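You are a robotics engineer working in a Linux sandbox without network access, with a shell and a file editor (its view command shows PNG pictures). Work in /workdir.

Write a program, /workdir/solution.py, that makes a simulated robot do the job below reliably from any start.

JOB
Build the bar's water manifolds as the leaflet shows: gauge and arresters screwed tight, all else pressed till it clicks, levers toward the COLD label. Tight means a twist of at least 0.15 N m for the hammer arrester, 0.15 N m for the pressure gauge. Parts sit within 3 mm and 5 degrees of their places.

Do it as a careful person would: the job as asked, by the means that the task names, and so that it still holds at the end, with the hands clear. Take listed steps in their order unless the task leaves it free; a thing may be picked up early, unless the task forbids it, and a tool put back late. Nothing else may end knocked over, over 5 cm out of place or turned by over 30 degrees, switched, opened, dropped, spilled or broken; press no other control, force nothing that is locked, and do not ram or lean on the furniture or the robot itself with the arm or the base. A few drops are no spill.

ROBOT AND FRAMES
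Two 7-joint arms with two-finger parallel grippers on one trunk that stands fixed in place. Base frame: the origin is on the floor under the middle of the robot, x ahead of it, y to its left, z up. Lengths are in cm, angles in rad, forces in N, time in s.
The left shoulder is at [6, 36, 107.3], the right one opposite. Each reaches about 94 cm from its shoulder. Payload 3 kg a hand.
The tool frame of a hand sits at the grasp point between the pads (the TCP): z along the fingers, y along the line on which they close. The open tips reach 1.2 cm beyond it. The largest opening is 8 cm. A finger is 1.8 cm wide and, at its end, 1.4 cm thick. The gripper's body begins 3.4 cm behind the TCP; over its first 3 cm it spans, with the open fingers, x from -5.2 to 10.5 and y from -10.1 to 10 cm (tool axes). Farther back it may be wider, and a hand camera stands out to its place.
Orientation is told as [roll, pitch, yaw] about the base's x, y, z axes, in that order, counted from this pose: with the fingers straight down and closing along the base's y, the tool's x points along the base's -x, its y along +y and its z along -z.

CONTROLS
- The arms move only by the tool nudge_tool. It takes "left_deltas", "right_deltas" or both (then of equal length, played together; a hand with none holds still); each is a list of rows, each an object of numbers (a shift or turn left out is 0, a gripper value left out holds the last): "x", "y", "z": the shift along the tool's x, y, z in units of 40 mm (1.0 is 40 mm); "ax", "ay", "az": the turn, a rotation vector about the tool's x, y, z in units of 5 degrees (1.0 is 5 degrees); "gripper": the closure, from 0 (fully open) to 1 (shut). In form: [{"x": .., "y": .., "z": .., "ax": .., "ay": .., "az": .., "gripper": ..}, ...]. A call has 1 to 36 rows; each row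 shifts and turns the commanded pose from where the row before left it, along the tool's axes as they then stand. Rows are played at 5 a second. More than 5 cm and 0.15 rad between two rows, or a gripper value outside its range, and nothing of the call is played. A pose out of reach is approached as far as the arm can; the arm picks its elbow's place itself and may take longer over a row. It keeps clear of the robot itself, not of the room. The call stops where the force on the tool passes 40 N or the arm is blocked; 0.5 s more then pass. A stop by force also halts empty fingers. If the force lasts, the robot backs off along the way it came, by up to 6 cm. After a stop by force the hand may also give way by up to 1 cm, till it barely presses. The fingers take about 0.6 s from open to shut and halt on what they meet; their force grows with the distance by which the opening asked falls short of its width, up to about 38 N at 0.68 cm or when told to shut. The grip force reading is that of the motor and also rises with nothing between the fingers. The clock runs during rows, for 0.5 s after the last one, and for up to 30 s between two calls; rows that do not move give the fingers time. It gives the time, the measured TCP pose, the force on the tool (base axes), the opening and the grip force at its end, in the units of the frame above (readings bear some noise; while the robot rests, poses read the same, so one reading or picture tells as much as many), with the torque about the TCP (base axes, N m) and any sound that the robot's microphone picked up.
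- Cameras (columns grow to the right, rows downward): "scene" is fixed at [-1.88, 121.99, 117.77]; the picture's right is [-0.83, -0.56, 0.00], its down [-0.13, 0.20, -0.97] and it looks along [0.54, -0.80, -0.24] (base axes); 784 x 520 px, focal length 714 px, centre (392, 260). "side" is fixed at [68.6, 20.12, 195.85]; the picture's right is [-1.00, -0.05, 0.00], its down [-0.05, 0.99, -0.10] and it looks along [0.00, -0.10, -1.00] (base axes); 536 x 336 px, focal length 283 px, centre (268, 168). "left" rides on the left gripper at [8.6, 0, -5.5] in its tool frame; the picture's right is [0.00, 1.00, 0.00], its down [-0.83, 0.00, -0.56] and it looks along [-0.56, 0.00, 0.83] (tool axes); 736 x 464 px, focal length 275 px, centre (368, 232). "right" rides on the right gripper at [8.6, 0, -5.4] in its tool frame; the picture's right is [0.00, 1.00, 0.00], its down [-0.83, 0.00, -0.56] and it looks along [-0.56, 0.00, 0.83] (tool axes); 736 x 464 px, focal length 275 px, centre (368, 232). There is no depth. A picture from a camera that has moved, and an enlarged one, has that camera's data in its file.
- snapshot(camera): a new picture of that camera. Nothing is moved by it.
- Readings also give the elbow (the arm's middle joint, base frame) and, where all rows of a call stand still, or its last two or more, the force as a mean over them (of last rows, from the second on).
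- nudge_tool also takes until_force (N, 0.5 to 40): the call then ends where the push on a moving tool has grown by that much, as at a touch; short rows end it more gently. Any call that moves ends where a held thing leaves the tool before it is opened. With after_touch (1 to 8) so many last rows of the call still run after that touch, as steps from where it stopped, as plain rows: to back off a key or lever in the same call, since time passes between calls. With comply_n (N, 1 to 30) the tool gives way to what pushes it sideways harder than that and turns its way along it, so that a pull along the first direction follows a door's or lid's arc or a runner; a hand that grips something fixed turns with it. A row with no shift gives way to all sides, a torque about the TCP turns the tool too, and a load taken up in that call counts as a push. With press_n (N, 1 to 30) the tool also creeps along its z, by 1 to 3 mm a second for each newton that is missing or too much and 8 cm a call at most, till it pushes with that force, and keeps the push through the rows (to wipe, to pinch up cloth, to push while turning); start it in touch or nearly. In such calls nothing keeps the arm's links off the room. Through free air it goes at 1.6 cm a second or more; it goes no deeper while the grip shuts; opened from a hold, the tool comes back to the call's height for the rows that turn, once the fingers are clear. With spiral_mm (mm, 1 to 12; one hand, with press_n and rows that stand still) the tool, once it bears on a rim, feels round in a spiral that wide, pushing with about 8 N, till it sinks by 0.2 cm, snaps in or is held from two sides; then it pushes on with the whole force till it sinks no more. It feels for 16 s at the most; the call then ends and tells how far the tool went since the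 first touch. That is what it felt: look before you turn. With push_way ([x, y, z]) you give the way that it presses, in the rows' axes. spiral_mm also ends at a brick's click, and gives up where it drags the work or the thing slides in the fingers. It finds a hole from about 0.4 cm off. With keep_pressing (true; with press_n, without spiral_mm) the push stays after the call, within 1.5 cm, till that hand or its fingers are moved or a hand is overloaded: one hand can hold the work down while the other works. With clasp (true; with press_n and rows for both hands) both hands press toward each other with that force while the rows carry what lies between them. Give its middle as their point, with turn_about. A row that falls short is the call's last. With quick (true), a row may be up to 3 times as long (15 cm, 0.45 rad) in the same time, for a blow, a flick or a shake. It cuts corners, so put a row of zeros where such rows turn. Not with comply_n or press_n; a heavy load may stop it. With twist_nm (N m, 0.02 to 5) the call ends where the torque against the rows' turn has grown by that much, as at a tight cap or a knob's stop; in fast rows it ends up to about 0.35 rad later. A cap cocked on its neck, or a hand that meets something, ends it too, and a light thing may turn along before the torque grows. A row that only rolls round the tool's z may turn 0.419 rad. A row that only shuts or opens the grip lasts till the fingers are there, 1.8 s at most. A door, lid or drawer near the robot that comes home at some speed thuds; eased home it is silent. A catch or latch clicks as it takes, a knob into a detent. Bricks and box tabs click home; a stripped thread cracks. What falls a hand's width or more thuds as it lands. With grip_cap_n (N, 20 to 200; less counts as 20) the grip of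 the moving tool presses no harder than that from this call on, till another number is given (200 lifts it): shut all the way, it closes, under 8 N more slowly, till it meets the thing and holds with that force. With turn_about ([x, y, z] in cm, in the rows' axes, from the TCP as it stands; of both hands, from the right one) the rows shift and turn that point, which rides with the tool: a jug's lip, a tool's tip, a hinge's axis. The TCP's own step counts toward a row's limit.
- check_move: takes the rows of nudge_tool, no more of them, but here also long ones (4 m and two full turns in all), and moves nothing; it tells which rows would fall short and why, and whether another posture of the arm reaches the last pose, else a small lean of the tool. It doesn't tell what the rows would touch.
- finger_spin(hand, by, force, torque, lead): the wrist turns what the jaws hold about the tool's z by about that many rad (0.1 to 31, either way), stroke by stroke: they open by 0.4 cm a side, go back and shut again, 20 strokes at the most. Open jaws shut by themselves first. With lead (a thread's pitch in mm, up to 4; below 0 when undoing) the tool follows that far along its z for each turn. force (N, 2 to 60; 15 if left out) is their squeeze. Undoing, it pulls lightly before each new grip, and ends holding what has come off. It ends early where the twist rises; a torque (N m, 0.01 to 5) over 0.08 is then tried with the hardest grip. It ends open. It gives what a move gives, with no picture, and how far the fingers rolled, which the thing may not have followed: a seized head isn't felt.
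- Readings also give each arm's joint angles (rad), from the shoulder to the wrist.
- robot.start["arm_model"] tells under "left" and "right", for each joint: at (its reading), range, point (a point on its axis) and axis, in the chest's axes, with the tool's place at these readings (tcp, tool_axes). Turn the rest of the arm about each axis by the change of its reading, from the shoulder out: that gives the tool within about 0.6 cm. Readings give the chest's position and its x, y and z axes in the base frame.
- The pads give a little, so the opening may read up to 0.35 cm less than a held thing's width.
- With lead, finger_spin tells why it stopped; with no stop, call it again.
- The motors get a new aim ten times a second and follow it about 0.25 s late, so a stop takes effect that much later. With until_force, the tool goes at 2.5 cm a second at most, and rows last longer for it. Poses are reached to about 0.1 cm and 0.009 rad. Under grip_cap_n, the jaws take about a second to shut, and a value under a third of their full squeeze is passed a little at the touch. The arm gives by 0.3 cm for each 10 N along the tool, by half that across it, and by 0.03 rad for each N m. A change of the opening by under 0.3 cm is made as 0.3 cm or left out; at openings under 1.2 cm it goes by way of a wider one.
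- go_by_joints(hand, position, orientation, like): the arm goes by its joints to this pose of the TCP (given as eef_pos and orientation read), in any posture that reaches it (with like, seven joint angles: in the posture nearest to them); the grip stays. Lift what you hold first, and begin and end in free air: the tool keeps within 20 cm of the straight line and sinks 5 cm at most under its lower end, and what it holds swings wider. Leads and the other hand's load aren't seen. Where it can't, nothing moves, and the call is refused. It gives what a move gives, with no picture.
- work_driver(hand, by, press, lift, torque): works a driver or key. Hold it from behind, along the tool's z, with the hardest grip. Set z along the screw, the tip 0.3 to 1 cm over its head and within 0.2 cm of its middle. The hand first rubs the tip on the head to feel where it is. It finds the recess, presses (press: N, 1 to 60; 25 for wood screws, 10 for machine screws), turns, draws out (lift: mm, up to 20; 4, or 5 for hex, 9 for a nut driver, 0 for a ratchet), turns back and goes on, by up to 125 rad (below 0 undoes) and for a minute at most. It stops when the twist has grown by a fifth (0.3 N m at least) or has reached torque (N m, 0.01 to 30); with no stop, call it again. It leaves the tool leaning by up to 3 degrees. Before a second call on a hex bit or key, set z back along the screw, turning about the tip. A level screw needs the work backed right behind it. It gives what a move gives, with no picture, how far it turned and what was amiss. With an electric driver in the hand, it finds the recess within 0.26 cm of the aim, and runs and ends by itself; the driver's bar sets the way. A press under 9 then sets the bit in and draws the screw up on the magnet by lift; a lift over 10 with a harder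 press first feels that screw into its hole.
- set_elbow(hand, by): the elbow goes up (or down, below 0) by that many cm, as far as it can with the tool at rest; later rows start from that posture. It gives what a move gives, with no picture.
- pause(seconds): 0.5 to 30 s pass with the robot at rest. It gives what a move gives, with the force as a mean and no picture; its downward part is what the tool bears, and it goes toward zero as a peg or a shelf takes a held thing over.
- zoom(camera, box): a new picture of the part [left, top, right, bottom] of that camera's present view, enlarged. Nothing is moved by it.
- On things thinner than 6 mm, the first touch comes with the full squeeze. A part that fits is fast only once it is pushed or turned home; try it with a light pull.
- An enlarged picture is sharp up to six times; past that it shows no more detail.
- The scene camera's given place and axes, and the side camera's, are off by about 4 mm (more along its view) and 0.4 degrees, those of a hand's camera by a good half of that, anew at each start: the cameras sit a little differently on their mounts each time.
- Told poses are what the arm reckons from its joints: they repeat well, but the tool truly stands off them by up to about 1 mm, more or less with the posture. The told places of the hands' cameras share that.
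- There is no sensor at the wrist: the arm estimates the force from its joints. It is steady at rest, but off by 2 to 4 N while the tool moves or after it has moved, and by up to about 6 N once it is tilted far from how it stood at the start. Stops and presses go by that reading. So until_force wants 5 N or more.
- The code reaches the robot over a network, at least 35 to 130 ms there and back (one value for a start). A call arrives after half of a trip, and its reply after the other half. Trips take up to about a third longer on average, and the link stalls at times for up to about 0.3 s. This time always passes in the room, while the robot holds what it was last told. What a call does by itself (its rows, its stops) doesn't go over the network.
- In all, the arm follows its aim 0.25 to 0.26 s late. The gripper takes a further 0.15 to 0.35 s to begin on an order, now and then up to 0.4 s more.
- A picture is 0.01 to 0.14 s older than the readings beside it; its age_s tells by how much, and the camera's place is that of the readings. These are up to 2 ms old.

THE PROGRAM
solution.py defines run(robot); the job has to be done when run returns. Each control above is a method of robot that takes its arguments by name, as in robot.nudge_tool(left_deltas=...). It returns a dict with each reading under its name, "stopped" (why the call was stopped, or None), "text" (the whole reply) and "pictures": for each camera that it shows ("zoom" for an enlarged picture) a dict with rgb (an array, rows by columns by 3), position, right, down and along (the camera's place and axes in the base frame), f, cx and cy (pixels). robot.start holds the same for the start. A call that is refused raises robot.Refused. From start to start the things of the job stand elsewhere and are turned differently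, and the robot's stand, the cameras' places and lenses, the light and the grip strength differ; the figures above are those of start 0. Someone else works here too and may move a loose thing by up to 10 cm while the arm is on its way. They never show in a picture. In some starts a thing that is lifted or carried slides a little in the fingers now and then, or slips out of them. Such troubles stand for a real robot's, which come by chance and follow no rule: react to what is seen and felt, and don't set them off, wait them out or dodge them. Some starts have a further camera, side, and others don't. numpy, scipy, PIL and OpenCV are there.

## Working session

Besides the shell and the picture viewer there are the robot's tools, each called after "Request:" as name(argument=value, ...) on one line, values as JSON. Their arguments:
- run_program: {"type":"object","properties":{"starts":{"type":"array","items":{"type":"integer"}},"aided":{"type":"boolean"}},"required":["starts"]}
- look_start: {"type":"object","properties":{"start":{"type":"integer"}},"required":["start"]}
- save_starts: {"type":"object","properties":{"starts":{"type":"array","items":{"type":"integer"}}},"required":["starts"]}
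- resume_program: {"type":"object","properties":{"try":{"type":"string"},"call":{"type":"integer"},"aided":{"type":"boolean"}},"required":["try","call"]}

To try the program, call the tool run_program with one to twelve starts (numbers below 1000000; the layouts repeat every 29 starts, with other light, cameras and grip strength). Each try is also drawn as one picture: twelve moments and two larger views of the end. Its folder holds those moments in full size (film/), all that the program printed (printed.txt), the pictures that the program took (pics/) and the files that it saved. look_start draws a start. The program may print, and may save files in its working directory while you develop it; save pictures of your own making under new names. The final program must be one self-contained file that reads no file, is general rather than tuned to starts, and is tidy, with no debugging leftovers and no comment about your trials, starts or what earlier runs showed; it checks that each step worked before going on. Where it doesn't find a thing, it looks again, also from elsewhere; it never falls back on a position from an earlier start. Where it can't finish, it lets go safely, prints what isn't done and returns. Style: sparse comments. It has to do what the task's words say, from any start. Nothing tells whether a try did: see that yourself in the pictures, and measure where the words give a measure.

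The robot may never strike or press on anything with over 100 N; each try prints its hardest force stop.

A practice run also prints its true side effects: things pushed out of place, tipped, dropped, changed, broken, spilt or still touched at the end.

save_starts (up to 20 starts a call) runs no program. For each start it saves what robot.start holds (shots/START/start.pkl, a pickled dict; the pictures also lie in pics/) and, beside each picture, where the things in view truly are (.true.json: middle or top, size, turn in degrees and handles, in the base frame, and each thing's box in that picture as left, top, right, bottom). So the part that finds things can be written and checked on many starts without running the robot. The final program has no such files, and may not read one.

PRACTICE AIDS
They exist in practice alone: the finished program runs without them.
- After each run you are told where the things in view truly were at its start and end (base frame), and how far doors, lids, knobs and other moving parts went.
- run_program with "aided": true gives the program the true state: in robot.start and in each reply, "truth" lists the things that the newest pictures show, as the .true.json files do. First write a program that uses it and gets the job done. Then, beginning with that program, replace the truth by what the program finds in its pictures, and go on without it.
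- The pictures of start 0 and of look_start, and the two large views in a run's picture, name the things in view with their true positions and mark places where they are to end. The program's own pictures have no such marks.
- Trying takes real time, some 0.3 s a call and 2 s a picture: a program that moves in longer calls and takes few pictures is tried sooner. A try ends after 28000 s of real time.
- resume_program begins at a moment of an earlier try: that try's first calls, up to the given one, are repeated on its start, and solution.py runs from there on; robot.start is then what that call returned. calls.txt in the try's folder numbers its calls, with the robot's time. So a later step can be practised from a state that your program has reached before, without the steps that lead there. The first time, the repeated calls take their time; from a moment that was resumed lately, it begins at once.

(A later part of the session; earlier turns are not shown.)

```bash
cd /workdir; cat src/d_parts.py src/e_find.py
```

```text
BENCH = 74.0
ALONG_X, ALONG_Y = turn(Y * np.pi / 2), turn(-X * np.pi / 2)


def valve_solids(paint):
    return [lathe([(1.24, -1), (1.24, 1)], BRASS), lathe([(1.2, -2.25), (1.2, 2.25)], BRASS),
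            lathe([(1.26, 2.25), (1.26, 3.05)], paint), lathe([(1.26, -3.05), (1.26, -2.25)], paint),
            lathe([(0.46, 1), (0.46, 1.8)], BRASS, ALONG_Y, 16),
            block([(0.4, 1.6, 1.8), (0.5, 1.7, 1.95), (0.5, 1.7, 2.35), (0.4, 1.6, 2.5)], paint, ALONG_Y),
            lathe([(0.85, -3.055), (0.85, 3.055)], DARK)]


def manifold_solids(paint, start, clamps, nipples):
    pipe, end = pose(Z * 2.15) @ ALONG_X, 15.13
    solids = [lathe([(1.42, start + 0.5), (1.42, end - 0.5)], COPPER, pipe),
              lathe([(1.27, start), (1.52, start + 0.25), (1.52, start + 1.2)], COPPER, pipe),
              lathe([(1.52, end - 1.2), (1.52, end - 0.25), (1.27, end)], COPPER, pipe)]
    solids += [block([(0.9, 1.8, 0), (0.9, 1.8, 3.65), (0.7, 1.6, 3.85)], paint, pose(X * x)) for x in clamps]
    solids += [lathe([(0.79, 2.15), (0.79, 6.45), (0.67, 6.6)], COPPER, pose(X * x)) for x in OUTLETS]
    for x in nipples:
        solids += [lathe([(1.1, 3.3), (1.1, 4.41), (0.95, 4.56)], BRASS, flat(x, 0, 0, np.pi / 2), 6),
                   lathe([(0.6, 4.56), (0.6, 5.5), (0.48, 5.9)], BRASS, pose(X * x), 16)]
    return solids


def board_solids():
    solids = [box((-18, -8.5, 0), (18, 8.5, 1.8), WOOD), box((-2.5, -8.15, 1.8), (2.5, -6.35, 1.83), BLUE),
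              box((-15.5, 2.9, 1.8), (-10.5, 5.1, 1.83), RED)]
    for paint, x, y in SOCKETS:
        for s in (-1, 1):
            for a, b, at in ((0.2, 2.26, (x + s * 1.16, y, 0)), (1.36, 0.2, (x, y + s * 2.06, 0))):
                solids.append(block([(a, b, 1.8), (a, b, 2.38), (a - 0.12, b - 0.12, 2.5)], paint, pose(at)))
    return solids


def stub_solids(paint, at=np.eye(4)):
    return [lathe([(0.78, 0), (0.78, 7.1)], paint, at), lathe([(0.9, 7.1), (0.9, 8.2), (0.7, 8.4)], BLACK, at)]


OUTLETS = (-5.5, 0, 5.5)
SOCKETS = (BLUE, -8.8, -4), (BLUE, 8.8, -4), (RED, -2.75, 4), (RED, 8.8, 4)
HOLES = [(BLUE if (i + j) % 2 else RED, pose((6 * i - 6, 6 * j - 3, 0.8))) for i in range(3) for j in range(2)]
RACK = box((-9, -5.5, 0), (9, 5.5, 3), WOOD)
SOLIDS = {
    "board": board_solids(),
    "leaflet": [box((0, -21, 0), (0.1, 21, 30), WHITE), box((0.05, -23, -2), (0.15, 23, 30), WOOD)],
    "rack": [RACK],
    "full rack": [RACK] + [s for paint, at in HOLES for s in stub_solids(paint, at)],
    "cold manifold": manifold_solids(BLUE, -15.13, (-8.8, 8.8), (-12.2, 12.2)),
    "hot manifold": manifold_solids(RED, -8.57, (-2.75, 8.8), (12.2,)),
    "cold valve": valve_solids(BLUE),
    "hot valve": valve_solids(RED),
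    "cold stub": stub_solids(BLUE),
    "hot stub": stub_solids(RED),
    "arrester": [lathe([(0.9, 1.5), (1.26, 2.4), (1.26, 7.6), (1.15, 8.0), (0.8, 8.2)], COPPER),
                 lathe([(1.29, 1.49), (1.29, 1.51)], COPPER), lathe([(1.29, 0), (1.29, 1.5)], BRASS),
                 lathe([(0.7, -0.005), (0.7, 1)], HIDDEN, sides=16)],
    "gauge": [lathe([(1.3, 0), (1.3, 1.5)], HIDDEN, sides=16),
              lathe([(2.1, 1.5), (2.3, 1.7), (2.3, 3.52), (2.15, 3.72)], BLACK), lathe([(2.05, 3.6), (2.05, 3.74)], WHITE)],
}
# The ways in which each can rest on a level surface; for parts, upright comes first.
RESTS = {
    "leaflet": [pose(Z * 0.8) @ turn(Y * 30 * DEG)],
    "board": [np.eye(4)],
    "rack": [np.eye(4)],
    "manifold": [np.eye(4)] + [pose(Z * 1.8) @ turn(X * s * np.pi / 2) for s in (1, -1)],
    "valve": [pose(Z * 3.05), *(pose(Z * 1.25) @ turn(-X * 14 * DEG) @ turn(Y * s * np.pi / 2) for s in (1, -1)),
              pose(Z * 3.05) @ turn(Y * np.pi)],
    "stub": [np.eye(4), pose(Z * 0.82) @ ALONG_X],
    "arrester": [np.eye(4), pose(Z * 1.28) @ ALONG_X],
    "gauge": [np.eye(4), pose(Z * 2.3) @ ALONG_X, pose(Z * 3.74) @ turn(X * np.pi)],
}
ROUND = ("stub", "arrester", "gauge")
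ROWS = {"cold": -4, "hot": 4}
SEATS = {"arrester": [pose((12.2, y, 6.4)) for y in ROWS.values()], "gauge": [pose((-12.2, -4, 6.4))]}
for row, y in ROWS.items():
    SEATS[row + " manifold"] = [pose((0, y, 1.8))]
    SEATS[row + " valve"] = [flat(x, y, 9.45, np.pi) for x in OUTLETS]
    SEATS[row + " stub"] = [pose((x, y, 10.4)) for x in OUTLETS]


def finger_solids(width):
    def ring(z, x, inner, outer):
        return [(x, inner, z), (-x, inner, z), (-x, outer, z), (x, outer, z)]

    rings = ((ring(1.35, 1.05, -0.2, 1.3), ring(-0.8, 1.05, -0.2, 1.7)),
             (ring(-0.8, 1.05, 0, 1.7), ring(-2.4, 1.2, 0.4, 2.9)),
             (ring(-2.4, 1.2, 0.1, 2.9), ring(-4.4, 1.2, -0.1, 2.9)))
    return [Solid(r, HIDDEN, turn(Z * a) @ pose(Y * width / 2)) for r in rings for a in (0, np.pi)] + [PALM]


PALM = box((-1.9, -10.2, -5), (1.9, 10.2, -3.4), HIDDEN)
def scan(solids, T, pitch, ways):
    """The points and paints that parallel rays meet on the solids from each of these ways."""
    points, paints = [], []
    for way in unit(np.array(ways, float)):
        frame = rot(unit(np.cross(Z, way + (1e-6, 0, 0))) * np.arccos(way[2]))
        corners = apply(T, np.vstack([s.v for s in solids])) @ frame
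        lo, hi = corners.min(0), corners.max(0)
        ticks = [np.linspace(a + 0.02, b - 0.02, int((b - a) / pitch) + 2) for a, b in zip(lo[:2], hi[:2])]
        eye = frame @ ((lo + hi) / 2 + 3000 * Z)
        rays = unit(np.stack(np.meshgrid(*ticks, hi[2]), -1).reshape(-1, 3) @ frame.T - eye)
        depth, paint = cast([(solids, T)], eye, rays)
        points.append(eye + rays[depth < np.inf] * depth[depth < np.inf, None])
        paints.append(paint[depth < np.inf])
    return np.vstack(points), np.concatenate(paints)


def choose(points, paints, most, first=COPPER):
    order = np.random.default_rng(0).permutation(len(points))
    chosen = np.concatenate([order[paints[order] == p][:most] for p in range(first, DARK)])
    return points[chosen], paints[chosen]


@lru_cache
def surface(kind):
    points, paints = scan(SOLIDS[kind], np.eye(4), 0.25, [X, -X, Y, -Y, Z, -Z])
    return points, choose(points, paints, 90)[0]


class Thing:
    def __init__(self, kind, T=np.eye(4)):
        self.kind, self.family, self.solids, self.T = kind, kind.split()[-1], SOLIDS[kind], T
        self.cloud, self.probes = surface(kind)

    def at(self, T):
        other = copy(self)
        other.T = T
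        return other

    def add(self, part, seat):
        self.solids = self.solids + [Solid(s.rings, s.paint, seat) for s in part.solids]
        self.cloud = np.vstack([self.cloud, apply(seat, part.cloud)])
        self.probes = np.vstack([self.probes, apply(seat, part.probes[::3])])

    def middle(self):
        return apply(self.T, self.cloud.mean(0))


def scene_of(things):
    return [(t.solids, t.T) for t in things]


def on_bench(T, x):
    return nudged(T, np.array([x[0], x[1], 0, 0, 0, x[2]]))


class Evidence:
    """For level grids above the bench: how much the pictures agree that each cell bears a paint."""

    def __init__(self, views, lo, hi, cell):
        self.lo, self.cell, self.views, self.levels = np.array(lo), cell, views, {}
        self.shape = np.ceil((hi - self.lo) / cell).astype(int)
        self.open = [np.ones(v.size[::-1], np.uint8) for v in views]
        for view, mask in zip(views, self.open):
            for solids, T in view.hiders:
                for s in solids:
                    cv2.fillConvexPoly(mask, cv2.convexHull(view.project(apply(T, s.v))[0].astype(np.int32)), 0)

    def layer(self, paint, z):
        if (paint, z) not in self.levels:
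            cells = np.moveaxis(np.indices(self.shape), 0, 2) * self.cell + self.lo
            cells, total, count = np.dstack([cells, np.full(self.shape, z)]).astype(np.float32), 0.012, 0.1
            for view, mask in zip(self.views, self.open):
                uv, depth = view.project(cells)
                weight = sample(mask, uv) * view.inside(uv) * np.clip(depth, 0, 1) * (30 / np.maximum(depth, 30)) ** 2
                total, count = total + weight * sample(view.like[paint], uv) / 255, count + weight
            self.levels[paint, z] = (total / count).astype(np.float32)
        return self.levels[paint, z]

    def poses(self, thing, rest):
        """The likeliest (score, pose) of a thing that rests this way."""
        if thing.kind == "leaflet":
            points, paints = scan(thing.solids, rest, self.cell, [Z])
            low = points[:, 2] < BENCH + 3
            points, paints = choose(points[low], paints[low], 200, WOOD)
        else:
            ways = [Z] + [2 * Z + d for d in (X, -X, Y, -Y)]
            points, paints = choose(*scan(thing.solids, rest, self.cell, ways), 32)
        middle = np.r_[(points.min(0) + points.max(0))[:2] / 2, 0]
        points = points - middle
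        radius = np.linalg.norm(points[:, :2], axis=1).max()
        pad, (rows, columns) = int(radius / self.cell) + 2, self.shape
        keys = list(zip(paints, np.round((points[:, 2] - 0.2) / self.cell) * self.cell))
        layers = {key: np.pad(self.layer(*key), pad) for key in set(keys)}
        yaws = np.linspace(0, 2 * np.pi, int(np.clip(4 * radius / self.cell, 4, 150)), endpoint=False)
        yaws = yaws[np.cos(yaws) > 0.6] if thing.kind == "leaflet" else yaws
        best, best_yaw = np.zeros(self.shape, np.float32), np.zeros(self.shape)
        for yaw in yaws:
            sums = {paint: np.zeros_like(best) for paint in set(paints)}
            for key, (i, j, _) in zip(keys, np.round(points @ rot(Z * yaw).T / self.cell).astype(int) + pad):
                sums[key[0]] += layers[key][i:i + rows, j:j + columns]
            score = np.prod([total / np.sum(paints == paint) + 0.05 for paint, total in sums.items()], 0)
            best_yaw[score > best] = yaw
            best = np.maximum(best, score)
        best = best ** (1 / len(sums))
        peaks = np.argwhere((best == ndimage.maximum_filter(best, 7)) & (best > 0.22))
        peaks = sorted(map(tuple, peaks), key=lambda p: -best[p])[:16]
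        return [(best[p], flat(*self.lo + np.array(p) * self.cell, 0, best_yaw[p]) @ pose(-middle) @ rest) for p in peaks]


def agreement(thing, views, others):
    """How well the pictures show the thing's paints where it should be seen, and how much of it is in view."""
    points = apply(thing.T, thing.probes)
    total, count = np.zeros(8), np.zeros(8)
    for view in views:
        uv = view.project(points)[0]
        uv = uv[view.inside(uv)]
        if len(uv):
            rays, eye = view.rays(uv), view.T[:3, 3]
            depth, paint = cast(scene_of([thing]), eye, rays)
            shown = (depth < cast(scene_of(others) + view.hiders, eye, rays)[0]) & (paint < DARK) & (paint > WOOD)
            u, v = np.round(uv[shown]).astype(int).T
            weight = np.minimum(1, 30 / depth[shown]) ** 2
            total += np.bincount(paint[shown], weight * view.like[paint[shown], v, u] / 255, 8)
            count += np.bincount(paint[shown], weight, 8)
    weight = np.minimum(count, 30)
    return weight @ (total / (count + 1e-9)) / (weight.sum() + 1e-9), count.sum() / len(points)


def overlaps(thing, others):
    for other in others:
        points = apply(inv(other.T) @ thing.T, thing.probes)
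        if np.mean(np.any([(points @ s.n.T < s.d + 0.2).all(1) for s in other.solids], 0)) > 0.15:
            return True
    return False


def settle(thing, views, others, reach=0.8, sigma=(1, 1, 0.2), move=on_bench):
    """The thing shifted to where the pictures show it, and a score that is over 1 where it clearly stands."""
    T, quality, _ = fit(thing.solids, thing.T, views, sigma, reach, scene_of(others), move)
    likely, seen = agreement(thing.at(T), views, others)
    return thing.at(T), (likely + quality / 2) * (seen > 0.12)


def search(thing, evidence, others, rests, count=1):
    """Up to count things like this one that the pictures show clear of the others, each with its score."""
    guesses = sorted((g for rest in rests for g in evidence.poses(thing, rest)), key=lambda g: -g[0])
    guesses = (thing.at(T) for _, T in guesses if not overlaps(thing.at(T), others))
    found = [settle(guess, evidence.views, others) for guess in islice(guesses, count + 3)
             if agreement(guess, evidence.views, others)[0] > 0.25]
    kept = []
    for guess, score in sorted(found, key=lambda f: -f[1]):
        if not overlaps(guess, [t for t, _ in kept]):
            kept.append((guess, score))
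    return kept[:count]


def calibrate(views, things):
    """Fits both cameras' true seats (views: a list for each) along with the places of the things that they show."""
    every = [(k, v) for k, own in enumerate(views) for v in own]
    start, x = [t.T for t in things], np.zeros(12 + 3 * len(things))
    sigma = np.r_[np.tile([0.2, 0.2, 0.3, 0.005, 0.005, 0.005], 2), np.tile([1, 1, 0.1], len(things))]

    def unpack(x):
        return [nudged(np.eye(4), m) for m in x[:12].reshape(2, 6)], [on_bench(T, d) for T, d in zip(start, x[12:].reshape(-1, 3))]

    def residual(x):
        mounts, poses = unpack(x)
        cameras = {v: v.told @ mounts[k] for k, v in every}
        return np.concatenate([misfit(f, poses[i], v, cameras[v]) for i, v, f in found])

    for reach in 0.7, 0.35, 0.2:
        found = [(i, v, match(t.solids, t.T, v, reach, scene_of(things[:i] + things[i + 1:])))
                 for i, t in enumerate(things) for _, v in every]
        found = [f for f in found if len(f[2][0]) > 15]
        x = solve(residual, weights([f for _, _, f in found]), x, sigma, reach * 0.5, 3)
        mounts, poses = unpack(x)
        for k, v in every:
            v.T = v.told @ mounts[k]
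        for thing, T in zip(things, poses):
            thing.T = T
    return mounts
```

```bash
cd /workdir; cat src/f_robot.py src/g_plan.py
```

```text
class Trouble(Exception):
    pass


def tool(p, yaw=0.0, pitch=0.0, roll=0.0):
    return pose(p, rot(Z * yaw) @ rot(Y * pitch) @ rot(X * roll) @ DOWN)


def steps(way, length, angle):
    """The way's poses after the first, with more put in between so that no step is too long."""
    out = []
    for A, B in zip(way, way[1:]):
        d, a = gap(A, B)
        n = int(max(1, np.ceil(d / length), np.ceil(a / angle)))
        out += [between(A, B, (i + 1) / n) for i in range(n)]
    return out


class Hand:
    def __init__(self, robot, name):
        self.robot, self.name, self.side = robot, name, 1 if name == "left" else -1
        self.shoulder = np.add(robot.start["arm_model"][name]["point"][0], robot.start["chest position"])
        self.mount, self.heard, self.load, self.held, self.girth = np.eye(4), "", None, np.eye(4), 0
        self.read(robot.start)
        self.aim, self.camera = self.pose, inv(self.pose) @ View(robot.start["pictures"][name]).told
        self.parking = tool((36, 66 * self.side, 108))

    def read(self, reply):
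        def get(key):
            return np.array(reply[f"{self.name}_{key}"], float)

        self.pose = pose(get("eef_pos"), Rotation.from_euler("xyz", get("orientation")).as_matrix() @ DOWN)
        self.force, self.torque, self.joints = get("force"), get("torque"), get("joint angles")
        self.width, self.stopped, self.text = float(get("width")), reply["stopped"], reply["text"]
        self.heard += str(reply.get("heard", ""))

    def call(self, control, **arguments):
        self.read(getattr(self.robot, control)(hand=self.name, **arguments))
        self.aim = self.pose

    def play(self, rows, **options):
        self.read(self.robot.nudge_tool(**{self.name + "_deltas": rows}, **options))

    def follow(self, way, length=4.5, angle=0.14, width=None, **options):
        """Moves the tool through the poses; tells whether it got through without a stop."""
        poses = [self.aim] + steps([self.aim, *way], length, angle)
        rows = []
        for A, B in zip(poses, poses[1:]):
            D = inv(A) @ B
            values = np.r_[D[:3, 3] / 4, rotvec(D[:3, :3]) / (5 * DEG)]
            rows.append(dict(zip(("x", "y", "z", "ax", "ay", "az"), values.tolist())))
        if width is not None:
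            rows[0]["gripper"] = 1 - width / 8
        for i in range(0, len(rows), 36):
            self.play(rows[i:i + 36], **options)
            self.aim = poses[min(i + 36, len(rows))]
            d, a = gap(self.aim, self.pose)
            self.aim = between(self.aim, self.pose, 1 if self.stopped or d > 0.4 or a > 0.03 else 0.5)
            if self.stopped:
                return False
        return True

    def hold_still(self, rows, **options):
        self.play([{"x": 0.0}] * rows, **options)
        self.aim = self.pose

    def grip(self, width):
        self.play([{"gripper": 1 - width / 8}])
        self.aim = self.pose

    def rise(self, height, length=1.5):
        return self.follow([shifted(self.aim, Z * height)], length)

    def view(self):
        view = View(self.robot.snapshot(camera=self.name)["pictures"][self.name], self.mount)
        self.aim = self.pose = view.told @ inv(self.camera)
        view.hiders = [(finger_solids(self.width), self.pose)]
        return view
Grip = namedtuple("Grip", "tool width cost fits skew", defaults=(False, 0))
Move = namedtuple("Move", "hand part grasp held grip goal cost")
LEANS = (0, 12, 24, 36, 42, 48, 54, 60, 66, 72, 90, 105, 120, 132)
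SPINS = np.arange(24) * 15 * DEG
DOWNWARD = pose(R=DOWN)
EXTRA_MOVE = 1.0


def hull_points(solids, pitch):
    points = np.vstack([scan(solids, np.eye(4), pitch, [X, -X, Y, -Y, Z])[0]] + [s.v for s in solids])
    return points[np.unique(np.round(points / pitch * 1.5), axis=0, return_index=True)[1]]


FINGER = hull_points([box((-0.9, 0, -0.7), (0.9, 1.45, 1.2), HIDDEN), box((-1.1, 0.4, -3.4), (1.1, 2.6, -2.4), HIDDEN),
                      box((-1, 0.3, -2.4), (1, 2.0, -1.3), HIDDEN)], 0.7)
BODY = hull_points([block([(3, 10.2, -11), (2.6, 10.2, -6), (1.9, 10.2, -3.4)], HIDDEN),
                    box((-5.25, -1.6, -8.1), (-3.1, 1.6, -4.4), HIDDEN), box((-2, -11, -16), (2, 11, -11), HIDDEN),
                    lathe([(4.6, -17), (4.6, -11)], HIDDEN, sides=12), box((3, -0.8, -10), (8, 0.8, -7), HIDDEN),
                    block([(0.95, 1.3, -1.35), (0.95, 1.3, 1.35)], HIDDEN, pose((9.35, 0, -6.63)) @ turn(Y * 56 * DEG))],
                   1.3)


def finger_points(openings):
    one = FINGER + np.reshape(openings, (-1, 1, 1)) / 2 * Y
    return np.concatenate([one, one * (1, -1, 1)], 1)


def opening(grip):
    return min(8, grip.width / np.cos(grip.skew) + 1.8 * abs(np.tan(grip.skew)) + 1.5)


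def grasps(at, spins, leans, height, lying):
    """Tool poses on a round handle along z; lying is how high its axis is when it lies on the bench."""
    for spin, lean, side in product(spins, [a * DEG for a in leans], (1, -1)):
        if lean or side > 0:
            c, s = np.cos(lean), np.sin(lean)
            ahead = max(1.2 * c + 0.9 * s, 1.0)
            off = max(0, 1.2 * s + 0.9 * abs(c) + 0.22 - lying) * (lean > 20 * DEG)
            yield at @ turn(Z * spin) @ pose((side * off, 0, height(ahead))) @ turn(Y * side * lean) @ DOWNWARD, lean


def pinch(rest, handle, yaw, roll, pitch, width, skew=0):
    """The tool as low over a handle of a lying part as the bench allows."""
    R = rot(Z * yaw) @ rot(X * roll) @ rot(Y * pitch) @ DOWN
    up, handle = rot(Z * yaw) @ rot(X * roll) @ Z, apply(rest, handle)
    low = apply(pose(handle, R), finger_points([opening(Grip(None, width, 0, skew=skew))])[0])[:, 2].min()
    return inv(rest) @ pose(handle + up * (0.2 - low) / up[2], R)


def valve_grips():
    for end in np.eye(4), turn(Y * np.pi):
        for spin in -14 * DEG, 14 * DEG:
            for G, _ in grasps(end, (spin, spin + np.pi), LEANS[2:], lambda ahead: 1.85 + ahead, 1.25):
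                if G[1, 2] > 0:
                    yield Grip(G, 2.45, 0.3)
        for spin, back in product(np.arange(-2, 3) * 15 * DEG, (0, 1)):
            for G, lean in grasps(end, [spin + np.pi * (back - 0.5)], LEANS[:4], lambda _: 2.35, 9):
                yield Grip(G, 2.45, spin ** 2 + lean, not lean and not back and end[2, 2] > 0)
    for rest, side, pitch in product(RESTS["valve"][1:3], (1, -1), range(-50, 51, 10)):
        yield Grip(pinch(rest, (0, 0, 0), side * np.pi / 2, 0, pitch * DEG, 6.1), 6.1, 0.6)


def manifold_grips(kind, middle, clamps):
    for x in OUTLETS:
        cost, close = ((x - middle) / 4) ** 2, abs(x - middle) < 3.5
        for G, lean in grasps(pose(X * x), (np.pi / 2, -np.pi / 2), LEANS, lambda ahead: 4.15 + ahead, 1.8):
            for farther in 0, 0.4, 0.8:
                points = apply(shifted(G, Z * farther), np.vstack([finger_points([1.8, 3.1]).reshape(-1, 3), BODY]))
                if not any((points @ s.n.T < s.d + 0.08).all(1).any() for s in SOLIDS[kind]):
                    yield Grip(shifted(G, Z * farther), 1.57, cost + farther, close and lean < 0.5)
                    break
        for G, lean in grasps(pose(X * x), [s for s in SPINS[::2] if abs(np.cos(s)) > 0.1], LEANS[:3], lambda _: 5.4, 9):
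            yield Grip(G, 1.57, cost + 0.4, close and lean < 0.5)
    for x, width in [(x, 3.85) for x in clamps] + [(x, 2.84) for x in (-2.75, 2.75) if x not in clamps]:
        at = pose((x, 0, 2.15 if width < 3 else 1.92)) @ ALONG_X @ turn(Z * np.pi / 2)
        for G, _ in grasps(at, (0, np.pi), range(54, 127, 12), lambda _: 0, 1.8):
            yield Grip(G, width, ((x - middle) / 5) ** 2 + 0.3)


def round_grips(width, lying, top, lower, most):
    for G, lean in grasps(np.eye(4), [0], LEANS, lambda _: top, lying):
        yield Grip(G, width, 0, lean <= most)
    for height, diameter in lower:
        for G, _ in grasps(np.eye(4), [0], LEANS[5:], lambda _: height, lying):
            yield Grip(G, diameter, 0.3)


@lru_cache
def far_grips(family):
    """Less sure grips that reach farther: with the hand rolled, or skew, so that the closing fingers swing the part."""
    heights, width, rests = {"arrester": ((0.8, 2, 3.3, 4.6, 6, 7.2), 2.52, RESTS["arrester"][1:]),
                             "valve": ((-2.9, 2.9), 2.45, RESTS["valve"][1:3])}.get(family, ((), 0, ()))
    found = []
    for rest, z, pitch in product(rests, heights, np.arange(-60, 61, 10) * DEG):
        for roll, skew in [(0, 0), (8, 0), (15, 0)] + [(0, 20), (8, 20), (0, 35), (0, 50)] * (family != "valve"):
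            overhang = (1.8 + width * np.sin(skew * DEG)) / np.cos(skew * DEG) / 2 - 0.3
            for r, s in set(product((roll * DEG, -roll * DEG), (skew * DEG, -skew * DEG))):
                if not skew or overhang < z < 8.2 - overhang:
                    found += [Grip(pinch(rest, Z * z, yaw, r, pitch, width, s), width, 1 + roll / 6 + skew / 12, skew=s)
                              for yaw in (0, np.pi)]
    return found


GRIPS = {"cold manifold": list(manifold_grips("cold manifold", 0, (-8.8, 8.8))),
         "hot manifold": list(manifold_grips("hot manifold", 3.3, (-2.75, 8.8))),
         "valve": list(valve_grips()), "stub": list(round_grips(1.82, 0.82, 7.6, [(4.2, 1.56), (1.6, 1.56)], 0.25)),
         "arrester": list(round_grips(2.52, 1.28, 6.6, [(4.6, 2.52), (2.8, 2.52)], 0)),
         "gauge": list(round_grips(4.5, 2.3, 2.9, [], 0))}
GRIPS["board"] = [g._replace(tool=SEATS[row + " manifold"][0] @ g.tool) for row in ROWS
                  for g in GRIPS["cold manifold"] if g.fits]


class Ground:
    """The heights of what stands on the bench, each widened by a choice of margins (cm)."""
    LO, SHAPE, CELL = np.array([10.0, -90.0]), (460, 740), 0.25

    def __init__(self, things):
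        top, self.maps = np.full(self.SHAPE, BENCH, np.float32), {}
        for thing in things:
            points = apply(thing.T, thing.cloud)
            np.maximum.at(top.reshape(-1), self.index(points), points[:, 2].astype(np.float32))
        for k in range(1, 35):
            top = cv2.dilate(top, cv2.getStructuringElement(cv2.MORPH_RECT if k % 2 else cv2.MORPH_CROSS, (3, 3)))
            if k * self.CELL in (0.25, 0.75, 1.5, 2.5, 3.5, 6.5, 8.5):
                self.maps[k * self.CELL] = top

    @classmethod
    def index(cls, points):
        cells = ((points[..., :2] - cls.LO) / cls.CELL).astype(np.int32)
        return np.clip(cells[..., 0], 0, cls.SHAPE[0] - 1) * cls.SHAPE[1] + np.clip(cells[..., 1], 0, cls.SHAPE[1] - 1)

    def room(self, points, margin):
        return (points[..., 2] - self.maps[margin].reshape(-1)[self.index(points)]).min(-1)

    def arm_room(self, balls):
        return np.minimum(self.room(balls, 3.5) - 6, self.room(balls, 6.5) - 3)


def rate(hand, tools, openings, ground, bare):
    """The cost of each tool pose: inf where it is out of reach or meets something (the fingers: something on bare)."""
    cost = np.full(len(tools), np.inf)
    i = np.flatnonzero(np.linalg.norm(tools[:, :3, 3] - 20.7 * tools[:, :3, 2] - hand.shoulder, axis=1) < 81)
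    tips = apply_each(tools[i], finger_points(np.broadcast_to(openings, len(tools))[i]))
    fits = bare.room(tips, 0.25) > 0.1
    i, tight = i[fits], bare.room(tips[fits], 0.75) < 0
    body = apply_each(tools[i], BODY)
    fits = ground.room(body, 0.75) > 0.45
    i, tight = i[fits], 0.6 * tight[fits] + 0.4 * np.clip(1.5 - ground.room(body[fits], 1.5), 0, 2)
    for part in np.array_split(np.arange(len(i)), len(i) // 300 + 1):
        strain, _, balls = postures(tools[i[part]], hand.shoulder, hand.side)
        crowded = 0.3 * np.clip(6 - ground.room(balls, 8.5), 0, 3)
        cost[i[part]] = np.where(ground.arm_room(balls) > 0.5, strain + tight[part] + crowded, np.inf)
    return cost + 0.8 * (1 - tools[:, 2, 2] ** 2) + 6 * np.maximum(0, 0.62 + tools[:, 2, 2])


def variants(part):
    """The poses that a part may be taken to have; a lying round part is turned as in its rest first."""
    T, axis = part.T, part.T[:3, 2]
    if part.family not in ROUND:
        return [T]
    if abs(axis[2]) > 0.8:
        return [T @ turn(Z * spin) for spin in SPINS]
    level = pose(T[:3, 3], np.c_[np.cross(unit(np.cross(Z, axis)), axis), unit(np.cross(Z, axis)), axis])
    return [level, level @ turn(Z * np.pi)]


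def grips(part):
    return GRIPS.get(part.kind) or GRIPS[part.family]


def sensible(tools):
    return (tools[..., 2, 2] < -0.3) & (np.abs(tools[..., 2, 1]) < 0.3)


def holds(part, hands, things):
    """The ways to take hold of the part, as moves without a goal, cheapest first."""
    bare, ground, found = Ground(things), Ground(things + [part]), []
    for poses, some in (variants(part), grips(part)), (variants(part)[:1], far_grips(part.family)):
        options = [Move(None, part, nudged(T @ g.tool, np.r_[0, 0, 0, Z * g.skew]), inv(g.tool), g, None, g.cost)
                   for T, g in product(poses, some) if sensible(T @ g.tool)]
        for hand in hands if options else ():
            costs = rate(hand, np.array([m.grasp for m in options]), [opening(m.grip) for m in options], ground, bare)
            found += [m._replace(hand=hand, cost=m.cost + c) for m, c in zip(options, costs) if c < np.inf]
        if any(m.cost < 2.5 for m in found) or abs(part.T[2, 2]) > 0.8:
            break
    return sorted(found, key=lambda m: m.cost)


def moves(options, goals, costs, ground):
    """The best move to each of the goals that has one, cheapest first."""
    goals, costs = np.reshape(goals, (-1, 4, 4)), np.ravel(costs)
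    best, tried, worked = [None] * len(goals), set(), []
    for option in options:
        tools, key = goals @ inv(option.held), (option.hand, id(option.grip))
        i = np.flatnonzero(sensible(tools) & (costs < np.inf))
        if len(i) and key not in tried and worked.count(option.hand) < 6:
            tried.add(key)
            total = rate(option.hand, tools[i], option.grip.width + 1.5, ground, ground) + option.cost + costs[i]
            total += 0.15 * np.arccos(np.clip(tools[i, :3, 0] @ option.grasp[:3, 0], -1, 1))
            worked += [option.hand] * int(total.min() < np.inf)
            for k, cost in zip(i, total):
                if cost < (best[k].cost if best[k] else np.inf):
                    best[k] = option._replace(goal=goals[k], cost=cost)
    return sorted(filter(None, best), key=lambda m: m.cost)


def spots(part, rests, ground, area, merit, count=16):
    """Poses (place by turn) in which the part can rest on free bench inside area, and their costs."""
    free = area & (ground.maps[0.25] < BENCH + 0.1)
    space = (ndimage.distance_transform_edt(free) * Ground.CELL).reshape(-1)
    cells = np.argwhere(free[::8, ::8]) * 8 * Ground.CELL + Ground.LO
    cells = np.c_[cells, np.full(len(cells), BENCH)]
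    turned = [turn(Z * yaw) @ rest for rest in rests for yaw in SPINS]
    turned = [shifted(T, -part.at(T).middle() * (1, 1, 0)) for T in turned]
    room = np.array([space[Ground.index(cells[:, None] + apply(T, part.probes[::4]))].min(1) for T in turned]).T
    cost = np.where(room > 1.2, 0.05 * np.maximum(0, 6 - room) ** 2, np.inf) + merit(cells)[:, None]
    rank, chosen = cost.min(1), []
    while len(chosen) < count and rank.min() < np.inf:
        chosen.append(rank.argmin())
        rank[np.linalg.norm(cells - cells[chosen[-1]], axis=1) < 6] = np.inf
    return np.reshape([[shifted(T, cells[i]) for T in turned] for i in chosen], (-1, len(turned), 4, 4)), cost[chosen]


def distances(hand, points):
    return np.linalg.norm(points[..., :2] - hand.shoulder[:2], axis=-1)


class Route:
    """The ways from the bench to some seats, for one part among things that stay where they are."""

    def __init__(self, part, seats, hands, things, area):
        self.part, self.hands, self.things, self.ground, self.area = part, hands, things, Ground(things), area
        self.seats = np.array([T @ turn(Z * a) for T in seats for a in (SPINS if part.family in ROUND else [0])])
        last = [(rate(hand, self.seats @ g.tool, opening(g), self.ground, self.ground).min() + g.cost, hand, g)
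                for hand, g in product(hands, grips(part)) if g.fits]
        self.last = sorted((f for f in last if f[0] < np.inf), key=lambda f: f[0])

    def places(self, options, rests, count):
        def merit(cells):
            reach = [np.min([np.maximum(0, np.abs(distances(h, cells) - 60) - 10) for h in hands], 0)
                     for hands in ({m.hand for m in options} or self.hands, {f[1] for f in self.last[:6]} or self.hands)]
            come, go = (np.linalg.norm(cells - p, axis=1) for p in (self.part.middle(), self.seats[:, :3, 3].mean(0)))
            return 0.1 * sum(reach) + 0.01 * (come + go) + 0.1 * np.maximum(0, 24 - go)

        return spots(self.part, rests, self.ground, self.area, merit, count if options else 0)

    def onward(self, goals, ways):
        """For each goal, the cost of going on from there by the best of these (cost, hand, grip)."""
        best = np.full(goals.shape[:-2], np.inf)
        for cost, hand, grip in ways:
            tools = goals @ grip.tool
            i = sensible(tools)
            best[i] = np.minimum(best[i], cost + rate(hand, tools[i], opening(grip), self.ground, self.ground))
        return best

    def direct(self, options):
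        fitting = {(hand, id(grip)) for _, hand, grip in self.last}
        options = [m for m in options if (m.hand, id(m.grip)) in fitting]
        return moves(options, self.seats, np.zeros(len(self.seats)), self.ground)[:1]

    def upright(self, options, count=16):
        """The best move that stands the part where it can be taken to a seat."""
        goals, costs = self.places(options, RESTS[self.part.family][:1], count)
        onward = self.onward(goals, [f for hand in self.hands for f in [f for f in self.last if f[1] is hand][:5]])
        if self.part.family in ROUND:
            onward = onward.min(1, keepdims=True)
        return moves(options, goals, costs + onward + EXTRA_MOVE, self.ground)[:1]

    def lying(self, options):
        """The best move that lays the part where it can be stood up."""
        rests = RESTS[self.part.family][1:3]
        goals, costs = self.places(options, rests, 10)
        raising = [g for g in grips(self.part) if g.cost < 0.7 and -0.7 < g.tool[2, 2] < -0.45]
        if self.part.family in ROUND:
            raising += [g._replace(tool=turn(Z * np.pi) @ g.tool) for g in raising]
        onward = self.onward(goals, [(g.cost, hand, g) for hand, g in product(self.hands, raising)])
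        for move in moves(options, goals, costs + onward, self.ground)[:4]:
            for then in self.upright(holds(self.part.at(move.goal), self.hands, self.things), 8):
                return [move._replace(cost=move.cost + then.cost)]
        return []

    def best(self, options):
        """The first move of the cheapest way to a seat."""
        found = []
        for way, enough in (self.direct, 4), (self.upright, 7), (self.lying, 0):
            found = sorted(found + way(options), key=lambda m: m.cost)
            if found and found[0].cost < enough:
                break
        return found[:1]

    def aside(self, options):
        """The best move that leaves the part on free bench."""
        return (self.upright(options) or self.lying(options)
                or moves(options, *self.places(options, RESTS[self.part.family], 12), self.ground)[:1])


def footprint(things):
    """The convex hull of where the things stand, as a mask like Ground's: the bench is sure to be there."""
    points = np.vstack([apply(t.T, t.cloud[::5]) for t in things])
    cells = ((points[points[:, 2] < BENCH + 5, :2] - Ground.LO) / Ground.CELL).astype(np.int32)
    return cv2.fillConvexPoly(np.zeros(Ground.SHAPE, np.uint8), cv2.convexHull(cells[:, ::-1].copy()), 1) > 0


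def clearances(things):
    return (ndimage.distance_transform_edt(Ground(things).maps[0.25] < BENCH + 0.1) * Ground.CELL).reshape(-1)


def berth(board, rack, hands, fixed, loose, area):
    """How the board has to be shifted for the rack's hand to reach all outlets, and for any hand all nipples."""
    shifts = np.array([(x, y, 0.0) for x in range(-26, 9, 2) for y in range(-24, 25, 2)])
    outlets, nipples = (apply(board.T, [T[:3, 3] for kind in kinds for T in SEATS[kind]]) + shifts[:, None]
                        for kinds in (("cold stub", "hot stub"), ("arrester", "gauge")))
    hand = min(hands, key=lambda h: distances(h, rack.T[:3, 3]))
    reach = np.maximum(distances(hand, outlets).max(1), np.min([distances(h, nipples) for h in hands], 0).max(1))
    length = np.linalg.norm(shifts, axis=1)
    if reach[length.argmin()] < 77.5:
        return np.zeros(3)
    plate = apply(board.T, [(x, y, 0) for x in np.linspace(-18, 18, 19) for y in np.linspace(-8.5, 8.5, 7)])
    sweep = Ground.index(plate + shifts[:, None, None] * np.linspace(0, 1, 9)[:, None, None])
    space = clearances(fixed)[sweep].min(2)
    cost = 0.5 * np.maximum(0, reach - 75) + 0.04 * length + 0.3 * np.maximum(0, 5 - space[:, -1])
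    cost += sum(0.4 * (clearances([t])[sweep].min((1, 2)) < 2.5) for t in loose)
    core = apply(board.T, list(product((-13, 13), (-4, 4), [0]))) + shifts[:, None]
    safe = area.reshape(-1)[Ground.index(core)].all(1) & (space.min(1) > np.minimum(2.5, space[:, 0] - 0.3))
    return shifts[np.where(safe | (length == 0), cost, np.inf).argmin()]


def spread(T):
    """A tool pose as place, lean (a level rotation vector) and yaw."""
    axis = np.cross(-Z, T[:3, 2])
    lean = axis * np.arccos(np.clip(-T[2, 2], -1, 1)) / (np.linalg.norm(axis) + 1e-9)
    return np.r_[T[:3, 3], lean, heading(-rot(-lean) @ T[:3, 0])]


def path(hand, goal, ground, points):
    """Poses that take the tool (and these points of it) up, across above everything, and down to the goal."""
    ends = np.array([spread(hand.aim), spread(goal)])
    for end, roll in zip(ends, (hand.joints[6], postures(goal[None], hand.shoulder, hand.side)[1][0, 6])):
        natural = hand.side * roll + heading(end[:3] - hand.shoulder)
        end[6] = natural + wrap(end[6] - natural)
    change = ends[1] - ends[0]
    count = int(max(np.linalg.norm(change[:3]) / 4, np.linalg.norm(change[3:]) / 0.125)) + 2
    line = np.array([pose(v[:3], rot(v[3:6]) @ rot(Z * v[6]) @ DOWN) for v in np.linspace(*ends, count)])
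    lowest = BENCH + (10 if np.linalg.norm(change[:2]) > 5 else 3)
    for _ in range(12):
        cost, _, balls = postures(line, hand.shoulder, hand.side)
        body = apply_each(line, points)
        room = np.minimum(ground.room(body, 2.5) - 2, body[..., 2].min(1) - lowest)
        room = np.minimum(room, np.where(cost < np.inf, ground.arm_room(balls) - 1.5, 0))
        if room.min() > -0.05 and cost.max() < np.inf:
            break
        line[:, 2, 3] = np.maximum(line[:, 2, 3], (line[:, 2, 3] - room)[room < 0].max(initial=0))
        out = (line[:, :3, 3] - hand.shoulder) * (1, 1, 0)
        out = unit(out) * np.sign(np.linalg.norm(out, axis=1) - 58)[:, None]
        line[:, :3, 3] -= out * ndimage.maximum_filter1d((cost == np.inf) * (room.min() > -0.05), 3)[:, None]
    rises, sinks = (abs(a[2, 3] - b[2, 3]) > 0.5 for a, b in ((hand.aim, line[0]), (goal, line[-1])))
    return [line[0]] * 2 * int(rises) + list(line[1:]) + [line[-1], goal] * int(sinks) + [goal]
```

```bash
cd /workdir; cat src/h_rig.py
```

```text
SURVEY = (62, 40, 0, 15), (55, 14, 0, 20), (80, 16, -180, 30), (82, 46, -180, 30)
BENCH_BOX = (38, -68), (108, 76)
STOCK = ("gauge", 1), ("arrester", 2), ("cold valve", 3), ("hot valve", 3)
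# These look the same the other way round, but fit only one way.
FLIPS = {"cold valve": turn(Y * np.pi), "hot valve": turn(Y * np.pi), "cold manifold": turn(Z * np.pi)}
SURE = 0.7


def rests_of(thing, heights=(0,)):
    rests = RESTS[thing.family][:2 if thing.family == "valve" else 3]
    return [pose(Z * (BENCH + height)) @ rest for height in heights for rest in rests]


def near(A, B, distance, angle):
    return np.all(np.less(gap(A, B), (distance, angle * DEG)))


def aligned(thing, T):
    """Of the poses in which the thing looks the same, the one nearest to T."""
    if thing.family in ROUND:
        R = thing.T[:3, :3].T @ T[:3, :3]
        return thing.T @ turn(Z * np.arctan2(R[1, 0] - R[0, 1], R[0, 0] + R[1, 1]))
    return min(thing.T, thing.T @ FLIPS.get(thing.kind, np.eye(4)), key=lambda other: gap(other, T)[1])


class Rig:
    """The two hands and what they have seen of the bench."""

    def __init__(self, robot):
        self.hands = [Hand(robot, name) for name in ("left", "right")]
        self.things, self.lost = [], set()

    def others(self, thing):
        return [t for t in self.things if t is not thing]

    def outline(self, hand, width):
        load = [apply(hand.held, hand.load.probes)] if hand.load else []
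        return np.vstack([BODY, finger_points([width])[0], *load])

    def check_load(self, hand):
        part = hand.load
        if part and hand.width < hand.girth - 0.7:
            self.unload(hand)
            part.T = shifted(part.T, Z * (BENCH - apply(part.T, part.cloud)[:, 2].min()))
            self.lost.add(part)
            raise Trouble(f"the {part.kind} slipped out of the {hand.name} hand")

    def unload(self, hand):
        hand.load.T = hand.pose @ hand.held
        self.things.append(hand.load)
        hand.load = None

    def travel(self, hand, goal):
        for other in self.hands:
            if other is not hand and not near(other.pose, other.parking, 5, 180):
                self.move(other, other.parking)
        self.move(hand, goal)

    def unwind(self, hand, ground, points):
        """Brings the arm into its plain posture, high above the bench."""
        clear = tool((58, 38 * hand.side, 112))
        if hand.pose[2, 3] < 106:
            above = between(hand.aim, pose(clear[:3, 3], hand.aim[:3, :3]), 0.5)
            hand.follow(path(hand, shifted(above, Z * (110 - above[2, 3])), ground, points))
            self.check_load(hand)
        if hand.pose[2, 3] > 101:
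            like = postures(clear[None], hand.shoulder, hand.side)[1][0]
            hand.call("go_by_joints", position=clear[:3, 3].tolist(), orientation=[0.0] * 3, like=like.tolist())
            self.check_load(hand)

    def move(self, hand, goal):
        """Takes the hand to the goal, open unless it bears a load."""
        ground, points = Ground(self.things), self.outline(hand, hand.width if hand.load else 8)
        for attempt in range(3):
            if attempt == 2 or (np.abs(hand.joints[[0, 2]]).sum() > 3.3 and not hand.load and goal is not hand.parking):
                self.unwind(hand, ground, points)
            way = [goal, goal] if near(hand.aim, goal, 2.5, 12) else path(hand, goal, ground, points)
            hand.follow(way, width=None if hand.load else 8)
            self.check_load(hand)
            if near(hand.pose, goal, 0.7, 3):
                return
            if "force" in (hand.stopped or ""):
                raise Trouble(f"the {hand.name} hand met something on its way")
        raise Trouble(f"the {hand.name} hand did not get there")

    def viewpoints(self, hand, point, distance, count):
        """Up to count tool poses, well apart, from which the hand's camera looks at the point."""
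        ground, tools, extra = Ground(self.things), [], []
        for yaw, pitch, farther in product(SPINS[::2], (0, 15, 30), (0, 6, 12)):
            T = tool((0, 0, 0), yaw, pitch * DEG)
            tools.append(shifted(T, point - apply(T @ hand.camera, Z * (distance + farther))))
            extra.append(farther / 8)
        tools, chosen = np.array(tools), []
        cost = rate(hand, tools, 8, ground, ground) + extra
        cost[ground.room(apply_each(tools, self.outline(hand, 8)), 3.5) < 3] = np.inf
        while len(chosen) < count and cost.min() < 3:
            chosen.append(tools[cost.argmin()])
            cost[tools[:, :2, 0] @ unit(chosen[-1][:2, 0]) > 0.25] = np.inf
        return sorted(chosen, key=lambda T: wrap(hand.side * spread(T)[6] + 1))

    def overlook(self, hand, goals):
        views = []
        for goal in goals:
            try:
                self.travel(hand, goal)
            except Trouble as trouble:
                print(trouble)
            views.append(hand.view())
        return views

    def far_views(self, hand, aside=0):
        return self.overlook(hand, [tool((x - aside / 2, (y + aside) * hand.side, 104 + abs(aside) / 3),
                                         yaw * hand.side * DEG, pitch * DEG) for x, y, yaw, pitch in SURVEY])

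    def find(self, kind, count, views, least):
        """Adds that many things of the kind from the views (a list for each hand), looking again if need be."""
        thing = Thing(kind)
        for aside in 8, -8, None:
            found = search(thing, self.evidence, self.things, rests_of(thing), count)
            if len(found) == count and found[-1][1] > least:
                self.things += [t for t, _ in found]
                return
            if aside:
                for hand, own in zip(self.hands, views):
                    own += self.far_views(hand, aside)
                self.evidence = Evidence(views[0] + views[1], *BENCH_BOX, 0.4)
        raise Trouble(f"did not find the {kind}")

    def survey(self):
        far = [self.far_views(hand) for hand in self.hands]
        self.evidence = Evidence(far[0] + far[1], *BENCH_BOX, 0.4)
        for kind in "leaflet", "board", "cold manifold", "hot manifold", "full rack":
            self.find(kind, 1, far, 0.45)
        self.leaflet, self.board, cold = self.things[:3]
        cold.T = min(cold.T, cold.T @ FLIPS[cold.kind], key=lambda T: T[1, 0])
        close = {hand: self.overlook(hand, self.viewpoints(hand, self.board.middle(), 24, 3)) for hand in self.hands[::-1]}
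        mounts = calibrate([own + close[hand] for hand, own in zip(self.hands, far)], self.things[1:])
        for hand, mount in zip(self.hands, mounts):
            hand.mount = mount
        self.rack = Thing("rack", self.things.pop().T)
        self.things += [self.rack] + [Thing("cold stub" if paint == BLUE else "hot stub", self.rack.T @ at)
                                      for paint, at in HOLES]
        self.evidence = Evidence(far[0] + far[1], *BENCH_BOX, 0.4)
        for kind, count in STOCK:
            self.find(kind, count, far, SURE)
        self.area = footprint(self.things)

    def locate(self, thing, views, radius):
        """Brings the thing's pose up to date from the views, or counts it as lost."""
        others = [t for t in self.others(thing) if t not in self.lost]
        best, score = (thing, 0) if thing in self.lost else settle(thing, views, others)
        found = [(best, score + 0.15)]
        if score < SURE:
            middle = thing.middle()[:2]
            span = radius + np.ptp(thing.cloud, axis=0).max() / 2
            found += search(thing, Evidence(views, middle - span, middle + span, 0.4), others, rests_of(thing))
        best, score = max(found, key=lambda f: f[1])
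        if score < SURE:
            self.lost.add(thing)
        else:
            self.lost.discard(thing)
            thing.T = aligned(best, thing.T)

    def measure(self, hand, view):
        """Finds how the load sits between the fingers."""
        def in_hand(T, x):
            return hand.pose @ nudged(np.eye(4), x) @ inv(hand.pose) @ T

        def attempt(tilt, reach, sigma):
            guess = hand.load.at(hand.pose @ turn(Y * tilt) @ hand.held)
            return settle(guess, [view], self.things, reach, sigma, in_hand)

        firm = 0.001 if hand.load.kind == "arrester" else 0.005
        seen, score = attempt(0, 0.5, (0.05, 0.03, 0.012, 0.01, firm, 0.02))
        for tilt in 0, -0.3, 0.3, -0.6, 0.6:
            if score < 1:
                slid, better = attempt(tilt, 1.2, (0.12, 0.03, 0.12, 0.01, 0.035, 0.02))
                if better - 0.1 - 0.2 * abs(tilt) > score:
                    seen, score = slid, better
        if score > 0.6:
            hand.held = inv(hand.pose) @ seen.T
        view.hiders.append((hand.load.solids, hand.pose @ hand.held))

    def observe(self, hand, focus=None):
        """Takes a picture and checks the load, the thing in focus and whatever else it shows."""
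        view = hand.view()
        if hand.load:
            self.measure(hand, view)
        for thing in sorted(self.things, key=lambda t: t is focus):
            if thing not in (self.leaflet, self.rack):
                likely, seen = agreement(thing, [view], self.others(thing))
                if thing is focus or (seen > 0.4 and likely < 0.3):
                    self.locate(thing, [view], 12)
        if focus in self.lost:
            raise Trouble(f"the {focus.kind} is not where it was")

    def seek(self):
        """Looks for what is lost: around its last place, then all over the bench."""
        for thing in list(self.lost):
            views, middle = [], np.r_[thing.middle()[:2], BENCH]
            hands = sorted(self.hands, key=lambda h: distances(h, middle))
            for hand, radius in zip(hands * 2, (15, 25, 45, 90)):
                if thing in self.lost:
                    views += (self.overlook(hand, self.viewpoints(hand, middle, 28, 2)) if radius < 30
                              else self.far_views(hand))
                    self.locate(thing, views, radius)
            if thing in self.lost:
                raise Trouble(f"the {thing.kind} is nowhere to be seen")
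```

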